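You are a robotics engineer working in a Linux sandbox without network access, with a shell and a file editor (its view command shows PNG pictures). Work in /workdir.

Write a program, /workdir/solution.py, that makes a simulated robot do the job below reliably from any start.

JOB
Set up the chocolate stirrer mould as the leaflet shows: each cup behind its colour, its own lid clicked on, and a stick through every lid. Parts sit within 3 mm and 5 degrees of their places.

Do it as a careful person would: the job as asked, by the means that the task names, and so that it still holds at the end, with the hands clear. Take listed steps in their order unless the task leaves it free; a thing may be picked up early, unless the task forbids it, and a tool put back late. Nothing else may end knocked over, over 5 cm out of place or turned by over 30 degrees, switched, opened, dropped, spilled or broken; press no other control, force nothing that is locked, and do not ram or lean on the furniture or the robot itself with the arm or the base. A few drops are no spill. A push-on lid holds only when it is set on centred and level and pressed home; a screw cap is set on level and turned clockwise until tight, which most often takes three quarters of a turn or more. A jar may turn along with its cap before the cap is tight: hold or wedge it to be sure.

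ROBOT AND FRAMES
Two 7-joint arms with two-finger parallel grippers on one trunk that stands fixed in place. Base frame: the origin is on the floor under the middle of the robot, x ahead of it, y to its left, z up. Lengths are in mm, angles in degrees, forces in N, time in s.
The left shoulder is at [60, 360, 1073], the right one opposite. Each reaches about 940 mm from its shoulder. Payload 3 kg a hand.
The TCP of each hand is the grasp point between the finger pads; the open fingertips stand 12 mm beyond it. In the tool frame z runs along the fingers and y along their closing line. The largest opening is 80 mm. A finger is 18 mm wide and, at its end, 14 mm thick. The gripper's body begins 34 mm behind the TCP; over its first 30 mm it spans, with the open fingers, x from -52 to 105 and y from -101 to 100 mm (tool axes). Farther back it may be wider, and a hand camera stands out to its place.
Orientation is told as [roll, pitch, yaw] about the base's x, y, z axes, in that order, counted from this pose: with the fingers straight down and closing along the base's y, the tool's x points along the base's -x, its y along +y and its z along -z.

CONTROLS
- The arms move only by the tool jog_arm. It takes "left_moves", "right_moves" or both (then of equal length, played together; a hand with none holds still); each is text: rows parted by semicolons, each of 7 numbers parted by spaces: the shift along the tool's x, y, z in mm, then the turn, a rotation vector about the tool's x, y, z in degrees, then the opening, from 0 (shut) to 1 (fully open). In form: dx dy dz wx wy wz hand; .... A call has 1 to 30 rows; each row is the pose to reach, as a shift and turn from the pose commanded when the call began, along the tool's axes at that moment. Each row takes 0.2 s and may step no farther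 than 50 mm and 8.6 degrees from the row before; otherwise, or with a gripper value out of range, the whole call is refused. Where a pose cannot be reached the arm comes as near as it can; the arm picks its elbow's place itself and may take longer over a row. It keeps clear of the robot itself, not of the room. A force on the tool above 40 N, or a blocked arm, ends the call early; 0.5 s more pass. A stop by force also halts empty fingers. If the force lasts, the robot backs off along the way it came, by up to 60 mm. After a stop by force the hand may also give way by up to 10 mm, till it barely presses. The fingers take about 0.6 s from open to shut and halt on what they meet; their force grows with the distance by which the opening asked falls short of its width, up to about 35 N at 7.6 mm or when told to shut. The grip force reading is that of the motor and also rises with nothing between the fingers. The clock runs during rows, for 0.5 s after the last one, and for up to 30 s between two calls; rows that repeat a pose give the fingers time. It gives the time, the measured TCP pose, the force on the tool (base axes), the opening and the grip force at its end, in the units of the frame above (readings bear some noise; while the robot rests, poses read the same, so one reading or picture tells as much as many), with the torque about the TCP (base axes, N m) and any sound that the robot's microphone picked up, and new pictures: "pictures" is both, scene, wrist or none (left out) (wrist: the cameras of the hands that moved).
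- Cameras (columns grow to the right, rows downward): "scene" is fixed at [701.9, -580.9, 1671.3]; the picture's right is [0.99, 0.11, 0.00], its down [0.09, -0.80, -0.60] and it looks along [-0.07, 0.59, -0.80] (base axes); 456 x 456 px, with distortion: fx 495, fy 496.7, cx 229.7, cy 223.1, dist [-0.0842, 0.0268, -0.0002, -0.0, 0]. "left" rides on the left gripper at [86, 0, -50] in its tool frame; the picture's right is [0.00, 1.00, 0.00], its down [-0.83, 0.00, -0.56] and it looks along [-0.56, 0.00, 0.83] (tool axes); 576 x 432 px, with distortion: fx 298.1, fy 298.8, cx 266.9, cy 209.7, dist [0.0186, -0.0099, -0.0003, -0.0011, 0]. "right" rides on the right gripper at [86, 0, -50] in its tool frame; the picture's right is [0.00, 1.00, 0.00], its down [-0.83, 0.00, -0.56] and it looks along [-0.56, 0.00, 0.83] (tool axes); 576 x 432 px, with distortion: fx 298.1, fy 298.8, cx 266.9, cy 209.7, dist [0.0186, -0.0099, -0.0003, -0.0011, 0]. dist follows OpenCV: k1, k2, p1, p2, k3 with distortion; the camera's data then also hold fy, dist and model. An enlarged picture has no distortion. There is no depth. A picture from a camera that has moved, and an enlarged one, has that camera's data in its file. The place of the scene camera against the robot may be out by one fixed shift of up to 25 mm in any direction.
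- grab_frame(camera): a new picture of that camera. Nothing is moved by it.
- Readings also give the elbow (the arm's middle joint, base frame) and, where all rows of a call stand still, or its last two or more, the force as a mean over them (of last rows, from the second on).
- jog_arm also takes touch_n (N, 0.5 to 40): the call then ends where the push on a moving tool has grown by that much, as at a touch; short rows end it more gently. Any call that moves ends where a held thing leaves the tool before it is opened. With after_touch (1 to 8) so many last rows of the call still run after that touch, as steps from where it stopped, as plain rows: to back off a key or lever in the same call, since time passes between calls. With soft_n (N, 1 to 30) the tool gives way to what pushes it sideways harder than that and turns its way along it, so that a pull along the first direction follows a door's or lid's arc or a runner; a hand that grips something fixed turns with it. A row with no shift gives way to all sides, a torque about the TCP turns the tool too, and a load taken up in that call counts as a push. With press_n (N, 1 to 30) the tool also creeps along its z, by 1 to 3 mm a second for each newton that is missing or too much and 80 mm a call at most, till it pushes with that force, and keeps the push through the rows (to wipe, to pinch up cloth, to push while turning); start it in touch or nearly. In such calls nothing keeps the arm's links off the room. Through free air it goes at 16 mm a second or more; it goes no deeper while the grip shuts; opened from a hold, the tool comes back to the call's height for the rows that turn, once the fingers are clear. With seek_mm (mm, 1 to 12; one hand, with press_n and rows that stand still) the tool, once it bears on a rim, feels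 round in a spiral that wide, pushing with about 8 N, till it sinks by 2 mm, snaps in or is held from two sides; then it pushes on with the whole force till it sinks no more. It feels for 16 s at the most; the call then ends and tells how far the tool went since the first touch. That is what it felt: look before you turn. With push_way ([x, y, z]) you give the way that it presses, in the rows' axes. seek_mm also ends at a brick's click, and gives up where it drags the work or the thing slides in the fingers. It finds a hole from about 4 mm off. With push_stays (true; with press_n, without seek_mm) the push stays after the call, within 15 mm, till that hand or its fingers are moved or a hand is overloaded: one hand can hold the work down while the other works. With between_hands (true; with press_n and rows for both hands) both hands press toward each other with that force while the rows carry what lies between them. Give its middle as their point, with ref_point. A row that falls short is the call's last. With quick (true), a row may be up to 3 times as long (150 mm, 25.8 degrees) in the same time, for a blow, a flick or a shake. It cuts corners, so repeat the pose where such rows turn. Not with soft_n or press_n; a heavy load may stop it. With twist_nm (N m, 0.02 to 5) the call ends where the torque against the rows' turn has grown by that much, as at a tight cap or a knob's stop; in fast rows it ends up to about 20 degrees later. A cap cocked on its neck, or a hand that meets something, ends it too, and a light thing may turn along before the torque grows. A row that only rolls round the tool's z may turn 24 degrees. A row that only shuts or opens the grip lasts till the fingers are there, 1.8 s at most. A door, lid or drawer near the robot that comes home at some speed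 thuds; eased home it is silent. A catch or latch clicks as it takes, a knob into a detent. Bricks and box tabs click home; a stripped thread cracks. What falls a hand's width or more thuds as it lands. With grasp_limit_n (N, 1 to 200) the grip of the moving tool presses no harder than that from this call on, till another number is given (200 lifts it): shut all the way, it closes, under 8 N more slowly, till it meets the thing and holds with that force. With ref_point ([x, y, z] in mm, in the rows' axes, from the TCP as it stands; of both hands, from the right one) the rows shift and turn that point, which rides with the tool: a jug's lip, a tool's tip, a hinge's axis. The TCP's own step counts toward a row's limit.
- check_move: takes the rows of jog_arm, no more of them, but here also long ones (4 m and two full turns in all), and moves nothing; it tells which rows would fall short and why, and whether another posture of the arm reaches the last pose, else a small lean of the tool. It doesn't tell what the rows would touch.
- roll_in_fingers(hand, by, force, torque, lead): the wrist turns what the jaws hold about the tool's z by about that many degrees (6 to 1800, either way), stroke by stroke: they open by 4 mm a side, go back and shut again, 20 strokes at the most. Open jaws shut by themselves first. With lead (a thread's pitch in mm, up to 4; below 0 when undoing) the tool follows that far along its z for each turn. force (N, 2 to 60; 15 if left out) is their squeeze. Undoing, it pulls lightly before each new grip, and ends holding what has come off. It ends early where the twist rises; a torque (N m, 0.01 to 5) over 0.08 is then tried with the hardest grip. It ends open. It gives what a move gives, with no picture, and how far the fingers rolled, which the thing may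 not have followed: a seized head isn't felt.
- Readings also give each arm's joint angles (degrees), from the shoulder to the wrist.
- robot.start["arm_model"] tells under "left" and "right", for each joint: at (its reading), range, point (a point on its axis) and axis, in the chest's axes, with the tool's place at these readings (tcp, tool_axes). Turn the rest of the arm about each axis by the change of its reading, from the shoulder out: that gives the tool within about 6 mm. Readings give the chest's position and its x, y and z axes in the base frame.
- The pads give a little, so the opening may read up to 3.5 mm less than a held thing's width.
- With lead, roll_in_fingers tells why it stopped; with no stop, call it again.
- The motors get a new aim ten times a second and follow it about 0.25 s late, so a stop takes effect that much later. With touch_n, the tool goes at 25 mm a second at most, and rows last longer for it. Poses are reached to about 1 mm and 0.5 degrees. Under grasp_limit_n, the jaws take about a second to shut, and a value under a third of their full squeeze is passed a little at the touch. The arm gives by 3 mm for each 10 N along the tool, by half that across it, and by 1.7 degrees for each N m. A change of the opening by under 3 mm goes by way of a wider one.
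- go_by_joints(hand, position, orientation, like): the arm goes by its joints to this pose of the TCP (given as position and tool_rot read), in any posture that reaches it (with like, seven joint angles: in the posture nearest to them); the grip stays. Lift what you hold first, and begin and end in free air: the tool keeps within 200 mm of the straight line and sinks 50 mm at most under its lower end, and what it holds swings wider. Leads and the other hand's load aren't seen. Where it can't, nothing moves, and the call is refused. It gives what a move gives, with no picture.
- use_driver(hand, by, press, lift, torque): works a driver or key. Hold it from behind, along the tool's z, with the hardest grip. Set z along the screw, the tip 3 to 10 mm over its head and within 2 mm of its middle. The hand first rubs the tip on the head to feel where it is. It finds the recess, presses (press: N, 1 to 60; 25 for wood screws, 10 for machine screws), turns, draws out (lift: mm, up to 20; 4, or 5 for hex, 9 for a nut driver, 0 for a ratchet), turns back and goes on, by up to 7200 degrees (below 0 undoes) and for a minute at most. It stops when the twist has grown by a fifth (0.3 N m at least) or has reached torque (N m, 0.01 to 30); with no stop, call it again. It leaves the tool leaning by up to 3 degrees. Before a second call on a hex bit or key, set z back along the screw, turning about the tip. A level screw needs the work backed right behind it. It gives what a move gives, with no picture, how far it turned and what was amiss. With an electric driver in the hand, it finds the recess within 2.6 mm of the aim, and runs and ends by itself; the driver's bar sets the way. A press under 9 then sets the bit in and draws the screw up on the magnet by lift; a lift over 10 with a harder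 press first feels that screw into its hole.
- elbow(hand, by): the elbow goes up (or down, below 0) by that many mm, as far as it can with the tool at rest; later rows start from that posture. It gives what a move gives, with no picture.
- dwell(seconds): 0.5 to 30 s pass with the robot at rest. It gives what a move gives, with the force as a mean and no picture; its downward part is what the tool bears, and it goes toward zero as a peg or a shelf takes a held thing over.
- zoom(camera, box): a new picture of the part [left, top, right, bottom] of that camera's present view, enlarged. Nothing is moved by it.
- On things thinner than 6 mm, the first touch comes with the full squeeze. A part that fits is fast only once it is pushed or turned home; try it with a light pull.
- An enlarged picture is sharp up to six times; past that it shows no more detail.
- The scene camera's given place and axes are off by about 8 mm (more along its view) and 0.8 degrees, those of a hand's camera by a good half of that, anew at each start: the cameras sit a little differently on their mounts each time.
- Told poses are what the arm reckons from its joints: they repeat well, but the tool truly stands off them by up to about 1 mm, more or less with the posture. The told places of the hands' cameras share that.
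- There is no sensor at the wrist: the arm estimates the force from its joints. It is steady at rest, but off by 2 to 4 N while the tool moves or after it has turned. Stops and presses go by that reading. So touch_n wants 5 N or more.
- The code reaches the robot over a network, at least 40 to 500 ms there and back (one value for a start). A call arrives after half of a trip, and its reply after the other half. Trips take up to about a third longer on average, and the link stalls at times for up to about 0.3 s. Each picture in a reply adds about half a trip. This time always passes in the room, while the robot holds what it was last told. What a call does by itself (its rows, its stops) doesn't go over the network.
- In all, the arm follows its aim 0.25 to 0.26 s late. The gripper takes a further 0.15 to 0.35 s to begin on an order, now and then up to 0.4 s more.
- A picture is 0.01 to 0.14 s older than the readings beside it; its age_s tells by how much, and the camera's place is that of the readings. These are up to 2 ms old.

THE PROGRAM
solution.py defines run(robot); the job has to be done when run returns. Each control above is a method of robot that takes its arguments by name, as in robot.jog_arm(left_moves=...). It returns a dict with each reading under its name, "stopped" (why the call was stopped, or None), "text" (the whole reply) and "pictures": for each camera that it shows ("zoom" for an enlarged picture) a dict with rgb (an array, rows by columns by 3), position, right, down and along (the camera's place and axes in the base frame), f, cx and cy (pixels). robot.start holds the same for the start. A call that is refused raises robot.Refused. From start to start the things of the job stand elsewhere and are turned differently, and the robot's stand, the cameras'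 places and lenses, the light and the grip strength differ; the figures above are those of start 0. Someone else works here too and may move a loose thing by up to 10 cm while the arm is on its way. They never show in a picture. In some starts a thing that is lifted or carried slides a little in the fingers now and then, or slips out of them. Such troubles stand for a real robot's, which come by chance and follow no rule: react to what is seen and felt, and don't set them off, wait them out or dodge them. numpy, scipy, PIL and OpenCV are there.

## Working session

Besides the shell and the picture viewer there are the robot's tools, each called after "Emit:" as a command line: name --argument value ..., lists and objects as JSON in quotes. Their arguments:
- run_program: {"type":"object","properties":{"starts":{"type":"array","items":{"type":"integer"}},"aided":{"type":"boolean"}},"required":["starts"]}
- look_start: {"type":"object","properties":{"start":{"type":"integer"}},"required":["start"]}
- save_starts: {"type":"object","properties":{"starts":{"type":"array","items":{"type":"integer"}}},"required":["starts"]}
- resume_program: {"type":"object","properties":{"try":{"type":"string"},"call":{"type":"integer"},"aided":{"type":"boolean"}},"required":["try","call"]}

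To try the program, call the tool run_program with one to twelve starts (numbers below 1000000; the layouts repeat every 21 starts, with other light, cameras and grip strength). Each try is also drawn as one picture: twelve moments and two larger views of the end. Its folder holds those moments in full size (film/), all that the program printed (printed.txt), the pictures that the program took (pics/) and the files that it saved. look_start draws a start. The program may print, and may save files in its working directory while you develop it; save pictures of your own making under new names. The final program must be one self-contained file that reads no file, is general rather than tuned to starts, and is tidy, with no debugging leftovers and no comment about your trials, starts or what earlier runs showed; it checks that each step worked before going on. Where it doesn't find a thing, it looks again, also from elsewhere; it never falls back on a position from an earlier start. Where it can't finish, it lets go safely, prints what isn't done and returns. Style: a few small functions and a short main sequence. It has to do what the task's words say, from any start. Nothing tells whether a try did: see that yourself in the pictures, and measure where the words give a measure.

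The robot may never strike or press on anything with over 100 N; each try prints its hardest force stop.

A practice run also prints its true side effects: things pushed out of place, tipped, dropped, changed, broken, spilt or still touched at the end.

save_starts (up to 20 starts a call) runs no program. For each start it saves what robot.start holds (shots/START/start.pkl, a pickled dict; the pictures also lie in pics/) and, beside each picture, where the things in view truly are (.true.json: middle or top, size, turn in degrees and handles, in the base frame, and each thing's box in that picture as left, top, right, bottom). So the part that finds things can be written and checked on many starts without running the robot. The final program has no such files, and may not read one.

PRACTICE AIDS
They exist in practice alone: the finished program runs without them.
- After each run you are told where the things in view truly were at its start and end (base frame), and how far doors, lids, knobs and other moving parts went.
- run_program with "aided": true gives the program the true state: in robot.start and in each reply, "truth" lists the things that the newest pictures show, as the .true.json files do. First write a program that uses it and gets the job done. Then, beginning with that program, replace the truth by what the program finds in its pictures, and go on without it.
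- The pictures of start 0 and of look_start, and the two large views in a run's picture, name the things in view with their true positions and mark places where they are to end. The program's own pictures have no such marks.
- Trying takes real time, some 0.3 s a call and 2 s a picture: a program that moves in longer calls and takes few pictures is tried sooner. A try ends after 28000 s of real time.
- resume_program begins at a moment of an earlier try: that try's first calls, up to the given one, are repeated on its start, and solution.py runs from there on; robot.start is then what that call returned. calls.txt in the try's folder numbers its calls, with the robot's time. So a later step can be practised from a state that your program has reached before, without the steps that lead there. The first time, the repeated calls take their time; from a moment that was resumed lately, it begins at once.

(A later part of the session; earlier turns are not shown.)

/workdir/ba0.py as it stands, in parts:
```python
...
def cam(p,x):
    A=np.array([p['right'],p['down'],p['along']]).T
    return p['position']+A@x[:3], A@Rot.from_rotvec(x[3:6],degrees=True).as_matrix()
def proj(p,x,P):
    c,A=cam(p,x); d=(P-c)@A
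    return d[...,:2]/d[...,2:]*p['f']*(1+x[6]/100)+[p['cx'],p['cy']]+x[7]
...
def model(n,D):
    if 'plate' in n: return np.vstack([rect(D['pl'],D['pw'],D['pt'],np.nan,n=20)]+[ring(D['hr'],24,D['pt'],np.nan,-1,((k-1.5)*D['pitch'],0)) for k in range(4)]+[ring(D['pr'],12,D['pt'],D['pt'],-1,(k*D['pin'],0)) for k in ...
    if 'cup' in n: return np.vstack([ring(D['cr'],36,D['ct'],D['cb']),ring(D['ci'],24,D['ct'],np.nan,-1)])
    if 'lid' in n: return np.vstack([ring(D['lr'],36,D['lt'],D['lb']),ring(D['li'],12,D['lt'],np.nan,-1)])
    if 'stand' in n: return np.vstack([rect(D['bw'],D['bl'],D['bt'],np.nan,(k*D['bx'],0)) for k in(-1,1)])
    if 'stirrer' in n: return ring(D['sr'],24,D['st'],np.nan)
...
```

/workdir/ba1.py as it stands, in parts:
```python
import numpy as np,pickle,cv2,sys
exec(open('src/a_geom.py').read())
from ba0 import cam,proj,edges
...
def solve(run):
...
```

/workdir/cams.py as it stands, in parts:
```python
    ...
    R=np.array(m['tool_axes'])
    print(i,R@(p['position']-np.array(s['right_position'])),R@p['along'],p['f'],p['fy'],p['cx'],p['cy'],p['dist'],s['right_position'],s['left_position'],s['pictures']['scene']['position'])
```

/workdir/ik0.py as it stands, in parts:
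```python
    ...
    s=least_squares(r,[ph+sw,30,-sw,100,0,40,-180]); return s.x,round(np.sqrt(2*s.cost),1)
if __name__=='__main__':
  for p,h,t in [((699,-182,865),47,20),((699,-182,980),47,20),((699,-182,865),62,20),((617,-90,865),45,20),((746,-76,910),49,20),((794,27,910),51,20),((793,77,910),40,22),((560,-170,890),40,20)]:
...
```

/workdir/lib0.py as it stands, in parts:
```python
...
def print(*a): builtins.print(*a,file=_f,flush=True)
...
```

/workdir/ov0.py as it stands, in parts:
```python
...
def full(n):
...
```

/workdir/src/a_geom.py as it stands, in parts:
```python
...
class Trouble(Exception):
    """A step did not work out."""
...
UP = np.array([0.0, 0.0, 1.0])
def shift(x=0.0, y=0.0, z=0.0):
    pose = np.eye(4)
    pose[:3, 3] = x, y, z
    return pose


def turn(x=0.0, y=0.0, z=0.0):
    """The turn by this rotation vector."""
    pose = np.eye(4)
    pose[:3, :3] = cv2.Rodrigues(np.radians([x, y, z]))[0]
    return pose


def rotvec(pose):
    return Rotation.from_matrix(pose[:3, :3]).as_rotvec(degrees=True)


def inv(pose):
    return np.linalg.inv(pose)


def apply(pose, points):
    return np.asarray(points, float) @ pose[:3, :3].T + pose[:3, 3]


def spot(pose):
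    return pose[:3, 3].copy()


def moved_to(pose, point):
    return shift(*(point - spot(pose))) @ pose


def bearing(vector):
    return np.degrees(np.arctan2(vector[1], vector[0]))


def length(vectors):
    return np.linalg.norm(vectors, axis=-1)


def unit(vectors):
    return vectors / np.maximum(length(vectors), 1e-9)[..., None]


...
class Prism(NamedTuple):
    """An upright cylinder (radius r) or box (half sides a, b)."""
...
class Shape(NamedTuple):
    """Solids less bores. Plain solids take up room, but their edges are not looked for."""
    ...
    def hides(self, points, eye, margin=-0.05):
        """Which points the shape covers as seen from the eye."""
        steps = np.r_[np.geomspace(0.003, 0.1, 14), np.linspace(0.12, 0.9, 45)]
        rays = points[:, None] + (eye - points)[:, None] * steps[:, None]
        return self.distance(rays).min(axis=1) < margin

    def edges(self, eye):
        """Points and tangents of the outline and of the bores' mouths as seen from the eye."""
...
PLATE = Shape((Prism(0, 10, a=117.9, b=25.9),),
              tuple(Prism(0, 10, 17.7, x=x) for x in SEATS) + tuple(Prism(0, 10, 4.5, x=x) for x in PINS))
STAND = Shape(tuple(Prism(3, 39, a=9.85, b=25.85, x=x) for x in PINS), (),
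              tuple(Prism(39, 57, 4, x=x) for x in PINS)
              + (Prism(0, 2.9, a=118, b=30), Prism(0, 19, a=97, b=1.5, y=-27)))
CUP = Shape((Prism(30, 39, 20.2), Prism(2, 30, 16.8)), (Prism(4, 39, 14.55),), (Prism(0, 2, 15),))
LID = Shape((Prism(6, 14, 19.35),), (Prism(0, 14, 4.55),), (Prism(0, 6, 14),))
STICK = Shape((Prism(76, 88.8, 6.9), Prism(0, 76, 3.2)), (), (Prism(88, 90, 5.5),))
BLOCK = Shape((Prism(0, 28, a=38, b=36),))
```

View /workdir/pics/m1.png

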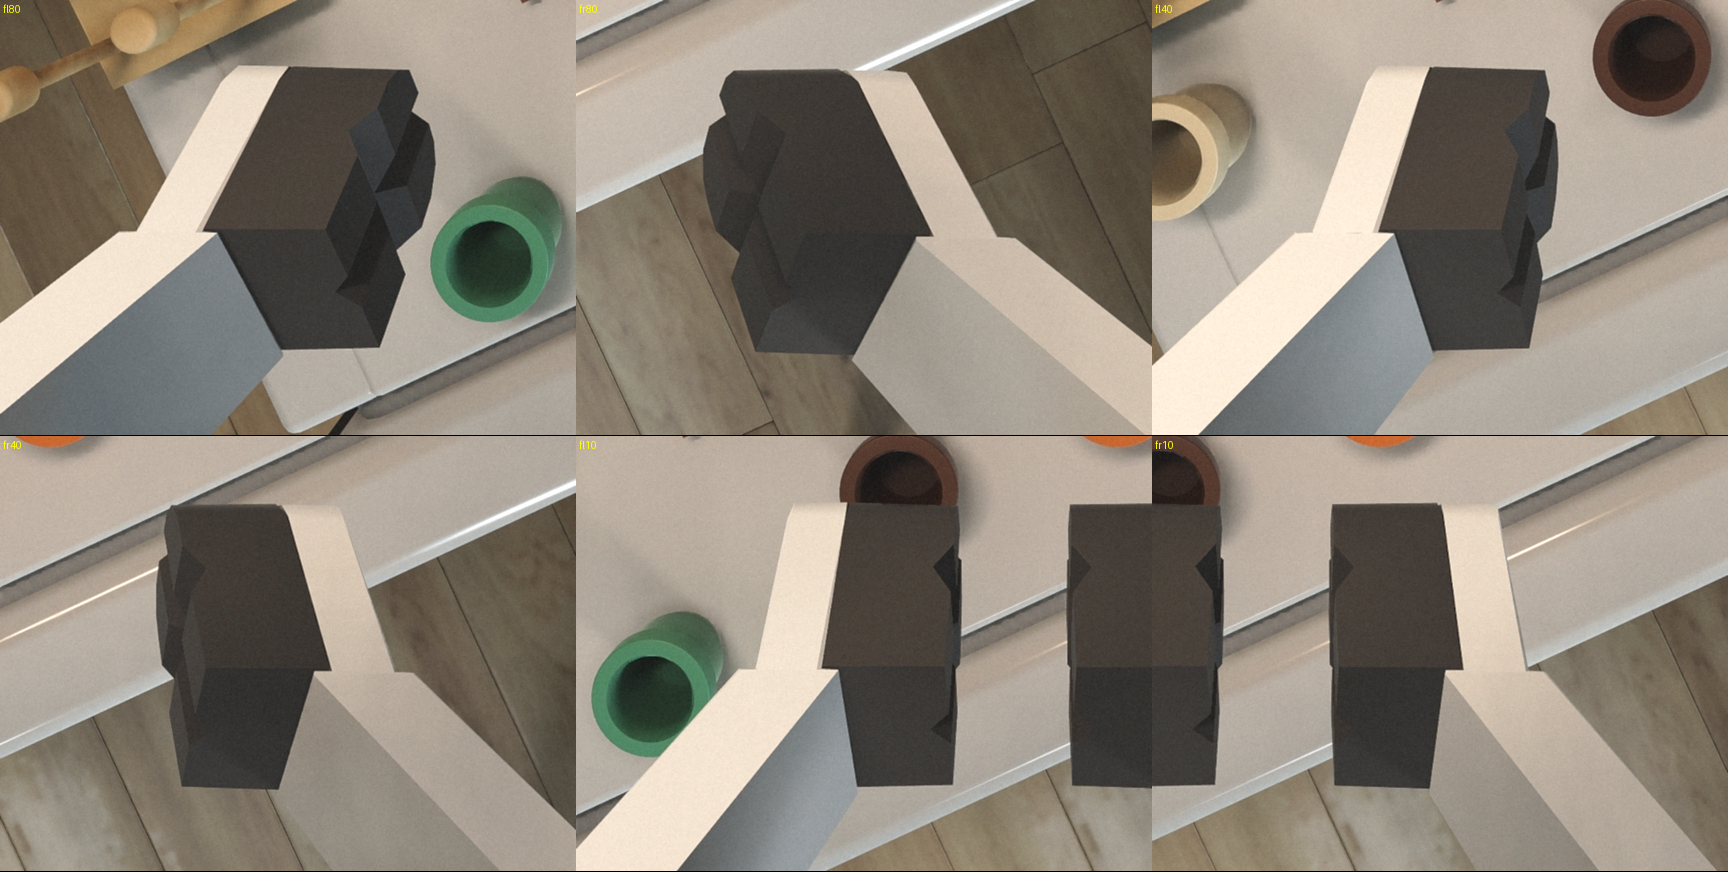

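```bash
cd /workdir; cat > fing0.py <<'E'
import numpy as np,pickle,cv2,sys
exec(open('src/a_geom.py').read())
from ba0 import cam,proj,edges
np.set_printoptions(precision=2,suppress=True,linewidth=200)
def tool(o):
    T=np.eye(4);T[:3,:3]=Rotation.from_euler('xyz',o['right_tool_rot'],degrees=True).as_matrix()@np.diag([-1.,1,-1]);T[:3,3]=o['right_position'];return T
D={}
for s in (2,5,16,19,1):
    T,L=pickle.load(open(f'runs/005_start{s}/log.pkl','rb'));x,_=pickle.load(open(f'runs/005_start{s}/ba.pkl','rb'))
    D[s]=({e['tag']:e for e in L if e['tag'][0]=='f'},x[:8])
    for e in D[s][0].values():
        e['img']=cv2.GaussianBlur(cv2.cvtColor(e['pic']['rgb'].astype('f4')/255,cv2.COLOR_RGB2Lab)*np.float32([1,2,2]),(0,0),.7); e['T']=tool(e['o'])
    print(s,[e['o']['right_opening'] for e in D[s][0].values()][::2],[apply(inv(e['T']),e['pic']['position']) for e in D[s][0].values()][::2])
px={'fl80':np.array([(285,78),(205,230),(218,233),(281,349),(380,346),(410,70),(290,67)]),'fl10':np.array([(845.5,514),(823,667),(839,670),(857,786),(953,784),(957,504),(847,503)])-(576,436),
'fr80':np.array([(857,80),(933,236),(916,238),(855,354),(755,351),(734,71),(840,69.5)])-(576,0),'fr10':np.array([(1442.5,512),(1463,669),(1446,671),(1430,788),(1335,786),(1333,505),(1435,503)])-(1152,436)}
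C={}
for side,sg in(('l',-1),('r',1)):
    E,x=D[2]
    def r(v): return np.ravel([proj(E[f'f{side}{g}']['pic'],x,apply(E[f'f{side}{g}']['T'],v.reshape(-1,3)+[0,sg*E[f'f{side}{g}']['o']['right_opening']/2,0]))-px[f'f{side}{g}'] for g in(80,10)])
    c=least_squares(r,np.zeros(21)).x.reshape(-1,3); C[side]=c[[0,1,2,3,3,4,5,6]].reshape(4,2,3)
ss=list(D); v0=np.r_[C['l'].ravel(),C['r'].ravel(),np.ravel([D[s][1][:6] for s in ss])]; v=v0.copy()
t=np.linspace(.12,.85,20)[None,:,None]
def uvs(v,k,e):
    sg=-1 if e['tag'][1]=='l' else 1; c=v[:48].reshape(2,4,2,3)[(sg+1)//2]
    P=c[:,:1]*(1-t)+c[:,1:]*t+[0,sg*e['o']['right_opening']/2,0]
    return proj(e['pic'],np.r_[v[48+6*k:54+6*k],0,0],apply(e['T'],P))
for w in(30,15,8,4,3):
    obs=[]
    for k,s in enumerate(ss):
        for e in D[s][0].values():
            uv=uvs(v,k,e);d=unit(uv[:,-1]-uv[:,0]);n=np.repeat(np.c_[d[:,1],-d[:,0]],20,0);uv=uv.reshape(-1,2)
            o,g=edges(e['img'],uv,n,w); obs.append((k,e,uv+n*o[:,None],n*g[:,None]))
    W=np.r_[np.full(48,1/.3),np.tile([1/.5]*3+[1/.08]*3,len(ss))]; W[-6:]*=.1
    W[:48]*=.1
    def res(v):
        dv=(v-v0)[:48].reshape(-1,3)
        return np.r_[np.concatenate([((uvs(v,k,e).reshape(-1,2)-uv)*n).sum(1) for k,e,uv,n in obs]),(v-v0)*W,(dv-dv.mean(0)).ravel()/.3]
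    o=least_squares(res,v,loss='cauchy',f_scale=w/3,max_nfev=8);v=o.x
print('median px',np.median(abs(o.fun)))
for k,s in enumerate(ss): print(s,v[48+6*k:54+6*k],'minus BA',(v-v0)[48+6*k:54+6*k])
print(v[:48].reshape(8,6).round(2).tolist())
E
time python3 fing0.py
```

```text
2 [80.0, 40.1, 10.1] [array([ 86.77,   0.73, -49.4 ]), array([ 86.74,   0.83, -49.42]), array([ 86.77,   0.65, -49.4 ])]
5 [80.2, 39.9, 9.9] [array([ 85.88,  -0.94, -50.04]), array([ 85.88,  -0.94, -50.04]), array([ 85.88,  -0.94, -50.04])]
16 [80.0, 40.0, 10.0] [array([ 85.27,  -1.1 , -50.62]), array([ 85.33,  -1.1 , -50.7 ]), array([ 85.33,  -1.1 , -50.7 ])]
19 [80.0, 40.0, 10.0] [array([ 85.78,  -1.  , -50.7 ]), array([ 85.72,  -1.  , -50.62]), array([ 85.72,  -0.91, -50.62])]
1 [80.0, 40.0, 10.0] [array([ 84.96,  -0.04, -51.01]), array([ 84.96,  -0.04, -51.01]), array([ 84.96,  -0.04, -51.01])]
median px 0.15595751700774907
2 [-0.44 -0.74 -7.56 -0.12 -0.15 -0.25] minus BA [-1.25  0.85  0.08 -0.02 -0.01  0.02]
5 [-0.21 -0.63 -8.05 -0.02  0.26  0.01] minus BA [ 0.09 -0.05  0.25  0.03  0.18  0.71]
16 [ 1.24 -0.39 -2.54 -0.42  0.34  0.29] minus BA [ 0.83 -0.92 -0.18  0.    0.   -0.3 ]
19 [-3.83 -5.59  4.69  0.09  0.39  0.71] minus BA [ 0.46 -0.63 -0.26  0.01 -0.05  0.02]
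1 [-12.52  -0.03 -10.48  -1.3    1.67   0.19] minus BA [-4.93 -0.87 -0.66 -0.65  1.38 -0.14]
[[8.85, -10.09, 10.19, 8.85, -10.03, -4.66], [8.95, -8.65, -5.21, -8.0, -8.66, -5.19], [-8.0, -8.45, -5.27, -8.57, -0.43, -4.75], [5.46, -0.58, 12.91, 7.91, -10.12, 11.28], [9.25, 8.86, 9.09, 9.44, 8.8, -5.22], [9.41, 7.38, -5.41, -7.53, 7.5, -5.35], [-7.61, 7.51, -5.47, -8.63, -0.38, -4.73], [7.1, -0.51, 11.87, 6.87, 8.39, 12.24]]
real	0m4.827s
user	0m7.500s
sys	0m0.290s
```

```bash
cd /workdir; cat >> src/a_geom.py <<'E'


def fingers(opening):
    """The two fingers in the tool's frame."""
    steps = ((-5.5, 12, 8.8, 0, 14), (-14, -5.5, 9.5, 8, 19), (-24, -14, 10, 11, 23), (-36, -24, 10.5, 12, 27))
    return Shape(tuple(Prism(z0, z1, a=a, b=(y1 - y0) / 2, y=side * (opening + y0 + y1) / 2)
                       for z0, z1, a, y0, y1 in steps for side in (-1, 1)))


class Pads(NamedTuple):
    """The outlines of the black finger pads as the hand's camera sees them, in the tool's frame."""
    opening: float
    LINES = {-1: (((8.35, -9.49, 10.19), (8.35, -9.43, -4.66)), ((8.45, -8.05, -5.21), (-8.5, -8.06, -5.19)),
                  ((-8.5, -7.85, -5.27), (-9.07, 0.17, -4.75)), ((4.96, 0.02, 12.91), (7.41, -9.52, 11.28))),
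             1: (((8.75, 9.46, 9.09), (8.94, 9.4, -5.22)), ((8.91, 7.98, -5.41), (-8.03, 8.1, -5.35)),
                 ((-8.11, 8.11, -5.47), (-9.13, 0.22, -4.73)), ((6.6, 0.09, 11.87), (6.37, 8.99, 12.24)))}

    def edges(self, _eye):
        ends = np.vstack([np.array(lines) + (0, side * self.opening / 2, 0) for side, lines in self.LINES.items()])
        spans = ends[:, 1:] - ends[:, :1]
        points = ends[:, :1] + spans * np.linspace(0.12, 0.85, 20)[:, None]
        return points.reshape(-1, 3), np.repeat(unit(spans[:, 0]), 20, axis=0)
E
cat > src/b_vis.py <<'E'


# ---------------------------------------------------------------- seeing

class View:
    """An undistorted picture, the pose of its camera and the (shape, pose) pairs that stand in its way."""

    def __init__(self, picture, correction, covers=()):
        told = shift(*picture["position"])
        told[:3, :3] = np.c_[picture["right"], picture["down"], picture["along"]]
        self.camera = told @ correction
        self.eye = spot(self.camera)
        self.f, self.centre = picture["f"], np.array([picture["cx"], picture["cy"]])
        self.rgb = cv2.GaussianBlur(np.float32(picture["rgb"]), (0, 0), 0.8)
        self.lab = cv2.cvtColor(self.rgb / 255, cv2.COLOR_RGB2Lab) * np.float32([1, 2, 2])
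        self.size = np.array(self.rgb.shape[1::-1])
        self.covers = list(covers)

    def project(self, points):
        local = apply(inv(self.camera), points)
        return local[..., :2] / np.maximum(local[..., 2:], 1) * self.f + self.centre

    def scale(self, point):
        """Pixels per mm at this point."""
        return self.f / max(apply(inv(self.camera), point)[2], 1)

    def frames(self, pixels):
        return ((pixels > 4) & (pixels < self.size - 5)).all(axis=-1)

    def shows(self, points):
        shown = self.frames(self.project(points))
        for shape, pose in self.covers:
            shown &= ~shape.hides(apply(inv(pose), points), apply(inv(pose), self.eye), margin=0.7)
        return shown

    def colours(self, points):
        """The colours at those of the points that are in sight."""
        return sample(self.rgb, self.project(points)[None])[0][self.shows(points)]


def sample(image, pixels):
    return cv2.remap(image, np.float32(pixels), None, cv2.INTER_CUBIC, borderMode=cv2.BORDER_REPLICATE)


def edge_map(view, middle, half, cell):
    """Edge directions, as doubled angles, on a level grid round the middle."""
    ticks = np.arange(-half, half + 1) * cell
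    pixels = view.project(middle + np.stack(np.broadcast_arrays(ticks[None], ticks[:, None], 0.0), axis=-1))
    flat = sample(cv2.GaussianBlur(view.lab, (0, 0), max(0.4 * cell * view.scale(middle), 0.1)), pixels)
    gx, gy = cv2.Sobel(flat, -1, 1, 0) / 8, cv2.Sobel(flat, -1, 0, 1) / 8
    xx, yy, xy = (gx * gx).sum(axis=2), (gy * gy).sum(axis=2), (gx * gy).sum(axis=2)
    field = np.dstack([xx - yy, 2 * xy]) * (view.frames(pixels) / (xx + yy + 4))[..., None]
    return cv2.GaussianBlur(np.float32(field), (0, 0), 0.7)


def search(view, shape, pose, reach, turns=(0,), count=1):
    """The best (score, pose) matches of the shape's edges, level with the pose and within reach of it."""
    eye = view.eye if reach <= 40 else spot(pose) + (0.1, 0.2, 5000)
    points = apply(pose, shape.edges(apply(inv(pose), eye))[0])
    middle = np.r_[pose[:2, 3], np.median(points[:, 2])]
    cell = np.clip(reach / 40, max(0.25, 0.7 / view.scale(middle)), 1.2)
    span, size = int(reach / cell), int((1.3 * length(points - middle).max() + 3) / cell)
    field = edge_map(view, middle, span + size, cell)
    scores = []
    for angle in turns:
        turned = moved_to(turn(z=angle) @ pose, spot(pose))
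        points, tangents = shape.edges(apply(inv(turned), eye))
        rays = apply(turned, [points, points + 0.1 * tangents]) - eye
        first, second = (eye + rays * (middle[2] - eye[2]) / rays[..., 2:] - middle)[..., :2] / cell
        normal = 2 * np.arctan2(*(second - first).T)
        template = np.zeros((2 * size + 1, 2 * size + 1, 2), np.float32)
        columns, rows = np.clip(np.round(first).astype(int) + size, 0, 2 * size).T
        np.add.at(template, (rows, columns), np.c_[np.cos(normal), -np.sin(normal)] / len(points))
        scores.append(cv2.matchTemplate(field, template, cv2.TM_CCORR))
    best, which, matches = np.max(scores, axis=0), np.argmax(scores, axis=0), []
    for _ in range(count):
        row, column = np.unravel_index(best.argmax(), best.shape)
        place = spot(pose) + np.array([column - span, row - span, 0]) * cell
        matches.append((best[row, column], moved_to(turn(z=turns[which[row, column]]) @ pose, place)))
        cv2.circle(best, (int(column), int(row)), int(12 / cell), -1, -1)
    return matches


def nearest_edges(view, shape, pose, window):
    """Model points in sight, the picture's edges within the window of them, and scaled edge normals."""
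    points, tangents = shape.edges(apply(inv(pose), view.eye))
    shown = view.shows(apply(pose, points))
    points, tangents = points[shown], tangents[shown]
    if len(points) == 0:
        return points, np.zeros((0, 2)), np.zeros((0, 2))
    pixels = view.project(apply(pose, points))
    normals = unit(view.project(apply(pose, points + 0.1 * tangents)) - pixels)[:, ::-1] * (1, -1)
    scale = view.scale(apply(pose, points).mean(axis=0))
    width = max(2.0, np.ceil(window * scale))
    steps = np.arange(-width - 1, width + 1.1, 0.5)
    profiles = sum(sample(view.lab, (pixels + aside * normals[:, ::-1] * (1, -1))[:, None]
                          + normals[:, None] * steps[:, None]) for aside in (-1.2, 0, 1.2)) / 3
    slopes = length(profiles[:, 2:] - profiles[:, :-2])
    before, here, after = slopes[:, :-2], slopes[:, 1:-1], slopes[:, 2:]
    merit = ((here >= before) & (here > after) & (here > 1)) * np.sqrt(here) * np.exp(-(steps[2:-2] / width) ** 2)
    pick = np.arange(len(points)), merit.argmax(axis=1)
    offsets = steps[2:-2] + 0.25 * (after - before) / np.maximum(2 * here - before - after, 1e-6)
    found = (merit[pick] > 0)[:, None]
    return points, pixels + normals * offsets[pick][:, None] * found, normals * found / scale


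def fit(views, shape, pose, freedom, frame=None, windows=(1.6, 1.0, 0.6, 0.4)):
    """Move the pose until the shape's edges lie on those in the views.

    Freedom is how far it may plausibly shift along and turn about the frame's axes.
    Gives the pose and the share of its edges that the views bear out.
    """
    frame = shift(*spot(pose)) if frame is None else frame
    within = inv(frame) @ pose

    def posed(change):
        return frame @ shift(*(change * freedom)[:3]) @ turn(*(change * freedom)[3:]) @ within

    def misses(change):
        return np.concatenate([((view.project(apply(posed(change), points)) - pixels) * normals).sum(axis=1)
                               for view, (points, pixels, normals) in zip(views, pairs)])

    change = np.zeros(6)
    for window in windows:
        pairs = [nearest_edges(view, shape, posed(change), window) for view in views]
        miss, step = misses(change), np.zeros(6)
        if len(miss) < 15:
            return pose, 0.0
        slopes = np.array([misses(change + 0.001 * axis) - miss for axis in np.eye(6)]).T / 0.001
        for _ in range(6):
            weighted = slopes.T / (0.3 ** 2 * (1 + (4 * (miss + slopes @ step) / window) ** 2))
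            step = -np.linalg.solve(weighted @ slopes + np.eye(6), weighted @ miss + change)
        change += step
    found = np.concatenate([length(normals) for _, _, normals in pairs])
    return posed(change), np.mean((found > 0) & (abs(misses(change)) < 0.25 + 0.5 * found))


def camera_error(views, tool, opening, rough=False):
    """The change to the camera's pose that puts the finger pads where the tool is, and how well they match."""
    pads, seen = Pads(opening), tool
    if rough:
        _, seen = max((search(views[0], pads, shift(z=z) @ tool, 18)[0] for z in range(-16, 17, 2)),
                      key=lambda match: match[0])
    twist = 0.1 if rough else 1.0
    seen, support = fit(views, pads, seen, (3, 3, 3, twist, twist, twist))
    return inv(views[0].camera) @ tool @ inv(seen) @ views[0].camera, support
E
cat > t1.py <<'E'
import pickle,time,glob
exec(open('src/a_geom.py').read()+open('src/b_vis.py').read())
np.set_printoptions(precision=2,suppress=True,linewidth=220)
def tool(o):
    T=np.eye(4);T[:3,:3]=Rotation.from_euler('xyz',o['right_tool_rot'],degrees=True).as_matrix()@np.diag([-1.,1,-1]);T[:3,3]=o['right_position'];return T
for run in sorted(glob.glob('runs/005*')):
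    T,L=pickle.load(open(run+'/log.pkl','rb'));E={e['tag']:e for e in L}
    t0=time.time();to=tool(E['fl80']['o'])
    c,s=camera_error([View(E['s0']['pic'],np.eye(4))],to,80,True)
    c2,s2=camera_error([View(E[k]['pic'],c) for k in('fl80','fr80')],to,80);c=c@c2
    c3,s3=camera_error([View(E[k]['pic'],c) for k in('fl40','fr40')],tool(E['fl40']['o']),40)
    print(run,spot(c),rotvec(c),round(s,2),round(s2,2),'40:',spot(c3),rotvec(c3),round(time.time()-t0,1))
    v=View(E['s0']['pic'],c,[(fingers(80),to)])
    for nm,sh,turns,cnt in(('plate',PLATE,range(0,180,3),2),('stand',STAND,range(0,180,2),3),('cup',CUP,(0,),6),('lid',LID,(0,),6),('block',BLOCK,range(0,180,5),2)):
        t0=time.time();out=[]
        for sc,p in search(v,sh,shift(v.eye[0],v.eye[1],850),380,turns,cnt):
            sc2,p=search(v,sh,p,8,(-2,-1,0,1,2) if len(turns)>1 else (0,))[0]
            p,su=fit([v],sh,p,(3,3,0,0,0,2))
            d=min(length(spot(p)[:2]-t['centre'][:2]) for n,t in T.items() if nm in n)
            out.append('%.2f/%.2f/%.2f d=%.1f'%(sc,sc2,su,d))
        print('  ',nm,*out,'t',round(time.time()-t0,1),sep=' | ')
E
python3 t1.py
```

```text
runs/005_start1 [-4.86 -0.09 -9.13] [-0.28 -0.04 -0.34] 0.98 1.0 40: [-0.15 -0.02  0.02] [-0.02  0.07 -0.04] 0.6
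   | plate | 0.83/0.81/0.91 d=2.1 | 0.51/0.51/0.65 d=49.9 | t | 2.7
   | stand | 0.75/0.79/0.76 d=1.6 | 0.45/0.44/0.57 d=218.1 | 0.44/0.41/0.54 d=82.3 | t | 3.0
   | cup | 0.92/0.89/0.85 d=2.6 | 0.84/0.67/0.76 d=3.2 | 0.80/0.64/0.35 d=74.8 | 0.80/0.75/0.80 d=2.4 | 0.66/0.47/0.39 d=173.0 | 0.66/0.40/0.34 d=94.5 | t | 0.3
   | lid | 0.94/0.91/0.70 d=2.6 | 0.90/0.79/0.91 d=2.7 | 0.87/0.73/0.78 d=2.4 | 0.82/0.75/0.89 d=2.2 | 0.61/0.41/0.45 d=167.0 | 0.59/0.58/0.29 d=71.4 | t | 0.2
   | block | 0.78/0.78/0.89 d=2.2 | 0.55/0.55/0.46 d=261.6 | t | 1.5
runs/005_start16 [ 2.03  0.11 -2.31] [-0.39  0.26  0.33] 1.0 1.0 40: [-0.44 -0.26  0.17] [-0.14  0.21 -0.1 ] 0.5
   | plate | 0.78/0.81/0.80 d=0.3 | 0.49/0.49/0.54 d=48.0 | t | 2.5
   | stand | 0.72/0.77/0.58 d=2.0 | 0.52/0.65/0.59 d=4.6 | 0.40/0.22/0.28 d=48.9 | t | 2.8
   | cup | 0.94/0.94/0.74 d=0.4 | 0.89/0.79/0.75 d=0.6 | 0.86/0.86/0.83 d=0.7 | 0.85/0.68/0.27 d=61.0 | 0.85/0.66/0.72 d=0.7 | 0.72/0.45/0.33 d=170.6 | t | 0.3
   | lid | 0.93/0.88/0.57 d=1.0 | 0.90/0.83/0.80 d=1.4 | 0.88/0.77/0.80 d=1.1 | 0.85/0.76/0.79 d=0.8 | 0.58/0.60/0.37 d=64.2 | 0.54/0.54/0.34 d=247.6 | t | 0.2
   | block | 0.76/0.76/0.82 d=0.5 | 0.55/0.56/0.76 d=173.8 | t | 1.5
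runs/005_start19 [-3.1  -5.38  5.13] [-0.04  0.33  0.72] 0.65 1.0 40: [-0.11  0.05 -0.17] [ 0.05  0.06 -0.01] 0.5
   | plate | 0.78/0.82/0.86 d=1.0 | 0.51/0.50/0.55 d=48.9 | t | 2.5
   | stand | 0.81/0.79/0.59 d=1.4 | 0.48/0.47/0.36 d=217.6 | 0.48/0.40/0.42 d=11.3 | t | 3.0
   | cup | 0.93/0.80/0.43 d=0.3 | 0.90/0.78/0.71 d=0.1 | 0.89/0.57/0.23 d=97.6 | 0.86/0.67/0.66 d=0.4 | 0.84/0.74/0.66 d=0.3 | 0.76/0.45/0.23 d=187.8 | t | 0.3
   | lid | 0.92/0.82/0.49 d=1.3 | 0.89/0.86/0.68 d=0.9 | 0.88/0.74/0.72 d=1.5 | 0.78/0.77/0.66 d=1.6 | 0.55/0.58/0.39 d=100.9 | 0.55/0.30/0.42 d=137.5 | t | 0.2
   | block | 0.76/0.72/0.74 d=1.0 | 0.53/0.50/0.52 d=440.8 | t | 1.6
runs/005_start2 [ 0.39 -0.4  -7.19] [-0.18 -0.24 -0.21] 1.0 1.0 40: [-0.21 -0.16  0.01] [-0.06  0.05 -0.04] 0.5
   | plate | 0.85/0.82/0.89 d=0.5 | 0.51/0.50/0.62 d=47.5 | t | 2.7
   | stand | 0.73/0.79/0.74 d=0.7 | 0.43/0.48/0.51 d=9.5 | 0.42/0.38/0.47 d=13.8 | t | 2.9
   | cup | 0.93/0.85/0.75 d=1.0 | 0.88/0.74/0.75 d=0.8 | 0.85/0.65/0.25 d=75.8 | 0.79/0.72/0.73 d=0.5 | 0.73/0.48/0.36 d=150.0 | 0.67/0.48/0.37 d=72.5 | t | 0.3
   | lid | 0.93/0.86/0.58 d=0.7 | 0.90/0.79/0.79 d=0.9 | 0.86/0.70/0.76 d=1.5 | 0.82/0.74/0.90 d=0.7 | 0.60/0.60/0.42 d=80.0 | 0.59/0.33/0.43 d=156.0 | t | 0.2
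   | block | 0.73/0.78/0.92 d=1.0 | 0.56/0.57/0.91 d=1.0 | t | 1.5
runs/005_start5 [ 0.58 -0.28 -7.68] [-0.07  0.19  0.05] 0.99 1.0 40: [-0.2  -0.09  0.02] [-0.05  0.08 -0.04] 0.4
   | plate | 0.82/0.79/0.86 d=0.8 | 0.50/0.49/0.66 d=47.7 | t | 2.3
   | stand | 0.68/0.77/0.55 d=2.0 | 0.43/0.63/0.56 d=6.6 | 0.42/0.62/0.64 d=3.0 | t | 2.7
   | cup | 0.92/0.87/0.72 d=0.9 | 0.85/0.68/0.69 d=1.0 | 0.84/0.62/0.26 d=78.8 | 0.82/0.76/0.84 d=0.5 | 0.69/0.60/0.63 d=1.5 | 0.68/0.42/0.30 d=160.7 | t | 0.3
   | lid | 0.92/0.85/0.60 d=1.6 | 0.89/0.81/0.89 d=0.8 | 0.87/0.73/0.76 d=2.0 | 0.79/0.74/0.76 d=1.6 | 0.61/0.59/0.38 d=85.5 | 0.60/0.40/0.60 d=131.8 | t | 0.2
   | block | 0.78/0.70/0.70 d=1.6 | 0.56/0.54/0.55 d=268.5 | t | 1.4
```

```bash
cd /workdir; python3 - <<'E'
s=open('src/b_vis.py').read()
s=s.replace("""    twist = 0.1 if rough else 1.0
    seen, support = fit(views, pads, seen, (3, 3, 3, twist, twist, twist))""","""    seen, support = fit(views, pads, seen, (3, 3, 3, 0.1, 0.1, 0.5) if rough else (20, 20, 20, 8, 8, 8))""")
open('src/b_vis.py','w').write(s)
E
cat > src/c_arm.py <<'E'


# ---------------------------------------------------------------- the arm

POINTING_DOWN = np.diag([-1.0, 1.0, -1.0, 1.0])
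ELBOW_OUT = -35
FULL_OPENING = 80.0


def hand_pose(point, heading, tilt, roll=0.0):
    """The tool with its camera toward the heading and its fingers leaning that way by tilt."""
    return shift(*point) @ turn(z=heading) @ turn(x=roll) @ turn(z=180) @ turn(y=tilt) @ POINTING_DOWN


def between(start, end, share):
    return moved_to(start @ turn(*rotvec(inv(start) @ end) * share), spot(start) + share * (spot(end) - spot(start)))


class Arm:
    def __init__(self, robot, side):
        self.robot, self.side = robot, side
        self.model = {key: np.array(value) for key, value in robot.start["arm_model"][side].items()}
        self.chest = shift(*robot.start["chest position"])
        self.chest[:3, :3] = np.transpose(robot.start["chest axes"])
        self.shoulder = apply(self.chest, self.model["point"][0])
        self.note(robot.start)
        self.asked_opening = FULL_OPENING
        self.correction = np.eye(4)
        self.lens = View(robot.start["pictures"][side], self.correction)
        self.mount = inv(self.pose) @ self.lens.camera

    def note(self, reply):
        self.pose = shift(*reply[self.side + "_position"])
        self.pose[:3, :3] = Rotation.from_euler("xyz", reply[self.side + "_tool_rot"], degrees=True).as_matrix()
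        self.pose = self.pose @ POINTING_DOWN
        self.opening = reply[self.side + "_opening"]
        self.force = np.array(reply[self.side + "_ft_force"])
        self.joints = np.array(reply[self.side + "_joint angles"])
        return reply

    def jog(self, changes, **options):
        rows = [np.r_[spot(change), rotvec(change), self.asked_opening / FULL_OPENING] for change in changes]
        text = "; ".join(" ".join(f"{value:.3f}" for value in row) for row in rows)
        return self.note(self.robot.jog_arm(**{self.side + "_moves": text}, **options))

    def move(self, *poses, pace=30, **options):
        """Go through the poses in straight lines. Gives the last reply; a stop ends the move."""
        path = []
        for start, end in zip((self.pose,) + poses, poses):
            rows = int(max(length(spot(end) - spot(start)) / pace, length(rotvec(inv(start) @ end)) / 6)) + 1
            path += [between(start, end, (row + 1) / rows) for row in range(rows)]
        for first in range(0, len(path), 30):
            reply = self.jog([inv(self.pose) @ pose for pose in path[first:first + 30]], **options)
            if reply["stopped"]:
                break
        return reply

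    def grip(self, opening, **options):
        self.asked_opening = min(opening, FULL_OPENING)
        return self.jog([np.eye(4)] * 3, **options)

    def rest(self):
        self.note(self.robot.dwell(seconds=0.5))

    def links(self, joints):
        """The tool's pose at these joint angles, and how far the elbow leans to the left."""
        chain, points = self.chest, []
        for point, axis, angle in zip(self.model["point"], self.model["axis"], joints - self.model["at"]):
            points.append(apply(chain, point))
            chain = chain @ shift(*point) @ turn(*axis * angle) @ shift(*-point)
        tool = shift(*self.model["tcp"])
        tool[:3, :3] = self.model["tool_axes"].T
        outward, elbow = unit(points[4] - points[0]), points[3] - points[0]
        left = unit(np.cross(UP, outward))
        return chain @ tool, np.degrees(np.arctan2(elbow @ left, elbow @ np.cross(outward, left)))

    def posture(self, pose):
        """Joint angles for the pose with the elbow leaning out, which keeps the wrist off its stops."""
        def misses(joints):
            tool, elbow = self.links(joints)
            return np.r_[spot(tool) - spot(pose), 5 * rotvec(inv(tool) @ pose), 0.1 * (elbow - ELBOW_OUT)]

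        guess = (bearing(spot(pose) - self.shoulder) - 55, 40, 55, 110, -45, 35, -170)
        solution = least_squares(misses, guess, bounds=(self.model["range"] + (5, -5)).T, max_nfev=40)
        return solution.x if length(solution.fun[:6]) < 2 else None

    def swing_to(self, pose):
        """Go to the pose by the joints, ending with the elbow out."""
        joints = self.posture(pose)
        if joints is None:
            raise Trouble("a pose is out of the arm's reach")
        angles = Rotation.from_matrix((pose @ POINTING_DOWN)[:3, :3]).as_euler("xyz", degrees=True)
        return self.note(self.robot.go_by_joints(hand=self.side, position=spot(pose).tolist(),
                                                 orientation=angles.tolist(), like=joints.tolist()))

    def picture(self, points=None):
        """A view of all that the camera sees, or enlarged on these points."""
        low, high = np.zeros(2), self.lens.size
        if points is not None:
            self.lens.camera = self.pose @ self.mount @ self.correction
            pixels = np.clip(self.lens.project(np.array(points)), 0, self.lens.size)
            size = self.lens.size * np.clip((np.ptp(pixels, axis=0) / self.lens.size).max(), 1 / 6, 1)
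            low = np.clip((pixels.min(axis=0) + pixels.max(axis=0) - size) / 2, 0, self.lens.size - size)
            high = low + size
        reply = self.robot.zoom(camera=self.side, box=[int(round(edge)) for edge in (*low, *high)])
        return View(reply["pictures"]["zoom"], self.correction, [(fingers(self.opening), self.pose)])

    def look(self, points=None):
        self.rest()
        return self.picture(points)

    def calibrate(self):
        """Find how the camera truly sits on the hand from where it sees the finger pads."""
        self.correction = np.eye(4)
        self.correction, _ = camera_error([self.look()], self.pose, self.opening, rough=True)
        views = [self.picture(around(apply(self.pose, (0, side * (self.opening / 2 + 5), 2)), 11)) for side in (-1, 1)]
        change, support = camera_error(views, self.pose, self.opening)
        self.correction = self.correction @ change
        return support > 0.8


def around(points, margin):
    """The corners of a cube round each point."""
    corners = np.array(list(itertools.product((-margin, margin), repeat=3)))
    return (np.reshape(points, (-1, 1, 3)) + corners).reshape(-1, 3)
E
cat > src/z_dev.py <<'E'


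# ================= development wrapper (not in the final file)
import pickle, builtins, time, traceback
np.set_printoptions(precision=1, suppress=True, linewidth=250)
_log = open('log.txt', 'w'); _views = []; _truth = {}
def log(*a): builtins.print(*a, file=_log, flush=True)
class Spy:
    def __init__(s, robot): s.r = robot; s.start = robot.start; s.Refused = robot.Refused; s.n = 0; s.see(robot.start, False)
    def see(s, o, say=True):
        seen = {}
        for t in o.get('truth', []):
            n = t['name'].replace(' mould', '').replace('wooden stirrer ', '')
            seen.setdefault(n, []).append((*t['centre'], t['yaw'] if ('plate' in n or 'stand' in n or 'block' in n or 'leaf' in n) else 0, t['tilt']))
        for n, v in seen.items():
            new = [x for x in v if x not in _truth.get(n, [])]
            if new and say: log('      TRUTH', n, new)
            _truth[n] = (_truth.get(n, []) + new) if n == 'stick' else v
    def __getattr__(s, name):
        def call(**kw):
            s.n += 1
            o = getattr(s.r, name)(**kw)
            if name not in ('zoom', 'dwell', 'check_move') and 'right_position' in o:
                extra = {k: v for k, v in o.items() if not k.startswith(('left', 'right', 'chest')) and k not in ('text', 'pictures', 'truth', 'time_s') and v is not None}
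                log('   #%d' % s.n, name[:3], 't', o['time_s'], o['right_position'], o['right_tool_rot'], 'F', o['right_ft_force'], 'op', o['right_opening'], 'q', np.round(o['right_joint angles']).astype(int).tolist(), {k: v for k, v in kw.items() if k.endswith(('_n', '_mm'))} or '', extra or '')
            s.see(o)
            return o
        return call
_init = View.__init__
def _spy_init(self, picture, correction, covers=()):
    _init(self, picture, correction, covers)
    self.id = len(_views)
    _views.append(dict(pic={**picture, 'rgb': cv2.imencode('.png', picture['rgb'])[1]}, correction=correction, tool=covers[0][1] if covers else None, opening=2 * covers[0][0].solids[1].y - 14 if covers else None, fits=[]))
View.__init__ = _spy_init
_fit = fit
def _name(shape):
    return next((k for k, v in globals().items() if v is shape), 'PADS')
def fit(views, shape, pose, freedom, *a, **k):
    p, su = _fit(views, shape, pose, freedom, *a, **k)
    for v in views: _views[v.id]['fits'].append((_name(shape), pose, p, su))
    return p, su
_run = run
def run(robot):
    try: _run(Spy(robot))
    except Exception: log(traceback.format_exc()); builtins.print(traceback.format_exc()[-600:])
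    finally: pickle.dump(_views, open('views.pkl', 'wb')); log('cpu', time.process_time())
E
cat > src/x_exp.py <<'E'
def run(robot):
    a=Arm(robot,'right'); l=Arm(robot,'left')
    l.move(moved_to(l.pose,spot(l.pose)*(1,1,0)+(-40,20,1230)),moved_to(l.pose,(400,450,1230)))
    a.move(hand_pose((540,-280,1200),-120,0))
    a.swing_to(hand_pose((620,-120,1190),20,34))
    log(a.calibrate(),spot(a.correction),rotvec(a.correction))
    def tp(n,k=0,z=850): t=_truth[n][k]; return shift(t[0],t[1],z)@turn(z=t[3])
    def see(shape,pose,r,pts=None,fr=(3,3,0,0,0,2)):
        v=a.look(around(apply(pose,pts if pts is not None else (0,0,15)),r)); p=search(v,shape,pose,5)[0][1]; p,s=fit([v],shape,p,fr); log('see',v.id,_name(shape),spot(p),round(bearing(p[:,0]),2),round(s,2)); return p
    def held(shape,rel,r,pts):
        v=a.look(around(apply(a.pose@rel,pts),r)); p,s=fit([v],shape,a.pose@rel,(3,1,3,3,5,3),a.pose,(3,2,1,.6,.4)); log('held',v.id,spot(p)-spot(a.pose@rel),rotvec(p@inv(a.pose@rel)),round(s,2)); return inv(a.pose)@p
    def go(goal,rel,hs):
        for h in hs:
            a.move(shift(z=h)@goal@inv(rel),pace=15); a.rest(); log('  off',spot(a.pose@rel)-spot(goal))
    ends=[(-110,0,20),(110,0,20)]
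    st=tp('mould stand'); pl=tp('four-hole plate')
    a.move(hand_pose(spot(st)+(-30,-30,130),bearing(st[:,1]),20)); st=see(STAND,st,30,ends)
    a.move(hand_pose(spot(pl)+(-30,-30,120),bearing(pl[:,1]),20)); pl=see(PLATE,pl,30,ends,(3,3,3,0,0,2))
    a.grip(22)
    g=hand_pose(apply(pl,(0,-2,16)),bearing(pl[:,1]),20)
    a.move(shift(z=60)@g,shift(z=15)@g); a.rest(); a.move(g,touch_n=8); a.grip(0); rel=inv(a.pose)@pl
    a.move(shift(z=75)@g); rel=held(PLATE,rel,30,ends)
    goal=st@shift(z=39)
    go(goal,rel,(35,22)); rel=held(PLATE,rel,30,ends); go(goal,rel,(19,))
    a.move(shift(z=-3)@goal@inv(rel),touch_n=10); held(PLATE,rel,30,ends); a.grip(20); a.move(shift(z=90)@a.pose)
    pl=see(PLATE,goal,30,ends,(3,3,3,1,1,2))
    def xfer(shape,p,gz,op,goal,hs,ptz,press=0):
        h=bearing(spot(p)-a.shoulder)+8; g=hand_pose(spot(p)+(0,0,gz),h,20)
        a.move(moved_to(a.pose,spot(a.pose)*(1,1,0)+(0,0,1000)),shift(z=70)@g); a.grip(op)
        p=see(shape,p,25,[(0,0,ptz[-1])]); g=hand_pose(spot(p)+(0,0,gz),h,20)
        a.move(shift(z=15)@g);a.move(g,touch_n=8); a.grip(0); rel=inv(a.pose)@p
        h2=bearing(spot(goal)-a.shoulder)+8; goal=moved_to(turn(z=h2-h)@p,spot(goal))
        up=spot(goal)[2]-spot(p)[2]+hs[0]+15
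        a.move(shift(z=up)@g,shift(z=hs[0]+15)@goal@inv(rel)); pts=[(0,0,z) for z in ptz]
        go(goal,rel,hs[:1]); rel=held(shape,rel,22,pts); go(goal,rel,hs[1:])
        a.move(shift(z=-4)@goal@inv(rel),touch_n=6); log('  off',spot(a.pose@rel)-spot(goal)); held(shape,rel,22,pts)
        if press:
            a.move(shift(z=-15)@a.pose,touch_n=press,pace=2); log('  off',spot(a.pose@rel)-spot(goal)); held(shape,rel,22,pts)
        a.grip(a.opening+8); a.move(shift(z=50)@a.pose)
        return see(shape,goal,25,pts,(3,3,3,3,3,0))
    c=xfer(CUP,tp('orange cup'),46,56,pl@shift(24,0,-20),(38,33),(39,))
    c2=xfer(CUP,tp('green cup'),46,56,pl@shift(72,0,-20),(38,33),(39,))
    c3=xfer(CUP,tp('cream cup'),46,56,pl@shift(-24,0,-20),(38,33),(39,))
    d=xfer(LID,tp('orange lid'),20,56,shift(*spot(c)[:2],spot(pl)[2]-20+33),(14,9),(14,),25)
    xfer(STICK,tp('stick',2,856),90,34,shift(*spot(d)[:2],spot(pl)[2]-20+4),(52,46),(0,85))
E
cat src/a_geom.py src/b_vis.py src/c_arm.py src/x_exp.py src/z_dev.py > solution.py
cat > sv.py <<'E'
import sys,pickle,glob
from PIL import Image, ImageDraw
exec(open('src/a_geom.py').read()+open('src/b_vis.py').read())
def load(run):
    return pickle.load(open(glob.glob(f'runs/{run}')[0]+'/views.pkl','rb'))
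def view(e):
    pic={**e['pic'],'rgb':cv2.imdecode(e['pic']['rgb'],1)}
    v=View(pic,e['correction'],[(fingers(e['opening']),e['tool'])] if e['tool'] is not None else []); v.raw=pic['rgb']; return v
if __name__=='__main__':
    V=load(sys.argv[1]); n=int(sys.argv[2]); ims=[]
    for k in map(int,sys.argv[3:]):
        v=view(V[k]); im=v.raw.copy()
        for nm,p0,p,su in V[k]['fits']:
            if nm=='PADS': continue
            P=apply(p,globals()[nm].edges(apply(inv(p),v.eye))[0])
            for u in v.project(P[v.shows(P)]): cv2.circle(im,(int(u[0]*16),int(u[1]*16)),10,(0,0,255) if su>.5 else (255,0,255),-1,cv2.LINE_AA,4)
        i=Image.fromarray(im); ImageDraw.Draw(i).text((3,3),str(k),fill=(255,255,0)); ims.append(i)
    im=Image.new('RGB',(576*n,436*((len(ims)+n-1)//n)))
    for k,i in enumerate(ims): im.paste(i,((k%n)*576,(k//n)*436))
    if n>3: im=im.resize((im.width*3//n,im.height*3//n),Image.LANCZOS)
    im.save('pics/m1.png')
E
```

```text
(no output)
```

Emit:
run_program --starts '[1]' --aided true

```text
start 1: the program ran to its end; ended at 166 s after 144 calls; force stops 0; side effects: none; picture: runs/006_start1/film.png
truly, at the start (base frame, mm): mould stand middle [725.0, -6.0, 878.0], turned -45.0 degrees; four-hole plate middle [653.0, -54.0, 855.0], turned -45.0 degrees; brown mould cup middle [557.0, -94.0, 869.0], turned 75.0 degrees; wooden stirrer stick middle [581.0, 156.0, 901.0], turned -40.0 degrees; cream mould cup middle [488.0, 84.0, 869.0], turned -32.0 degrees; wooden stirrer stick middle [618.0, 125.0, 901.0], turned -40.0 degrees; orange mould cup middle [616.0, -148.0, 869.0], turned -165.0 degrees; wooden stirrer stick middle [552.0, 123.0, 901.0], turned -40.0 degrees; green mould cup middle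 [471.0, 8.0, 869.0], turned -41.0 degrees; wooden stirrer stick middle [589.0, 92.0, 901.0], turned -40.0 degrees; brown mould lid middle [790.0, -178.0, 857.0], turned -22.0 degrees; cream mould lid middle [867.0, -156.0, 857.0], turned -51.0 degrees; orange mould lid middle [681.0, -184.0, 857.0], turned -11.0 degrees; green mould lid middle [760.0, -250.0, 857.0], turned 97.0 degrees; stick block middle [585.0, 124.0, 864.0], turned -40.0 degrees; leaflet middle [812.0, 140.0, 983.0], turned -44.0 degrees
truly, at the end (base frame, mm): mould stand middle [726.0, -7.0, 878.0], turned -46.0 degrees; four-hole plate middle [598.0, -24.0, 855.0], turned -45.0 degrees; brown mould cup middle [557.0, -94.0, 869.0], turned 75.0 degrees; wooden stirrer stick middle [583.0, 130.0, 901.0], turned -33.0 degrees; cream mould cup middle [708.0, 18.0, 876.0], turned -48.0 degrees; wooden stirrer stick middle [631.0, 110.0, 901.0], turned -28.0 degrees; orange mould cup middle [744.0, -17.0, 876.0], turned -157.0 degrees; wooden stirrer stick middle [733.0, -61.0, 873.0], turned 105.0 degrees; green mould cup middle [774.0, -53.0, 876.0], turned -60.0 degrees; wooden stirrer stick middle [610.0, 69.0, 901.0], turned -13.0 degrees; brown mould lid middle [790.0, -178.0, 857.0], turned -22.0 degrees; cream mould lid middle [867.0, -156.0, 857.0], turned -51.0 degrees; orange mould lid middle [744.0, -17.0, 897.0], turned 2.0 degrees; green mould lid middle [760.0, -250.0, 857.0], turned 97.0 degrees; leaflet middle [812.0, 140.0, 983.0], turned -44.0 degrees; stick block middle [599.0, 99.0, 864.0], turned -23.0 degrees
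```

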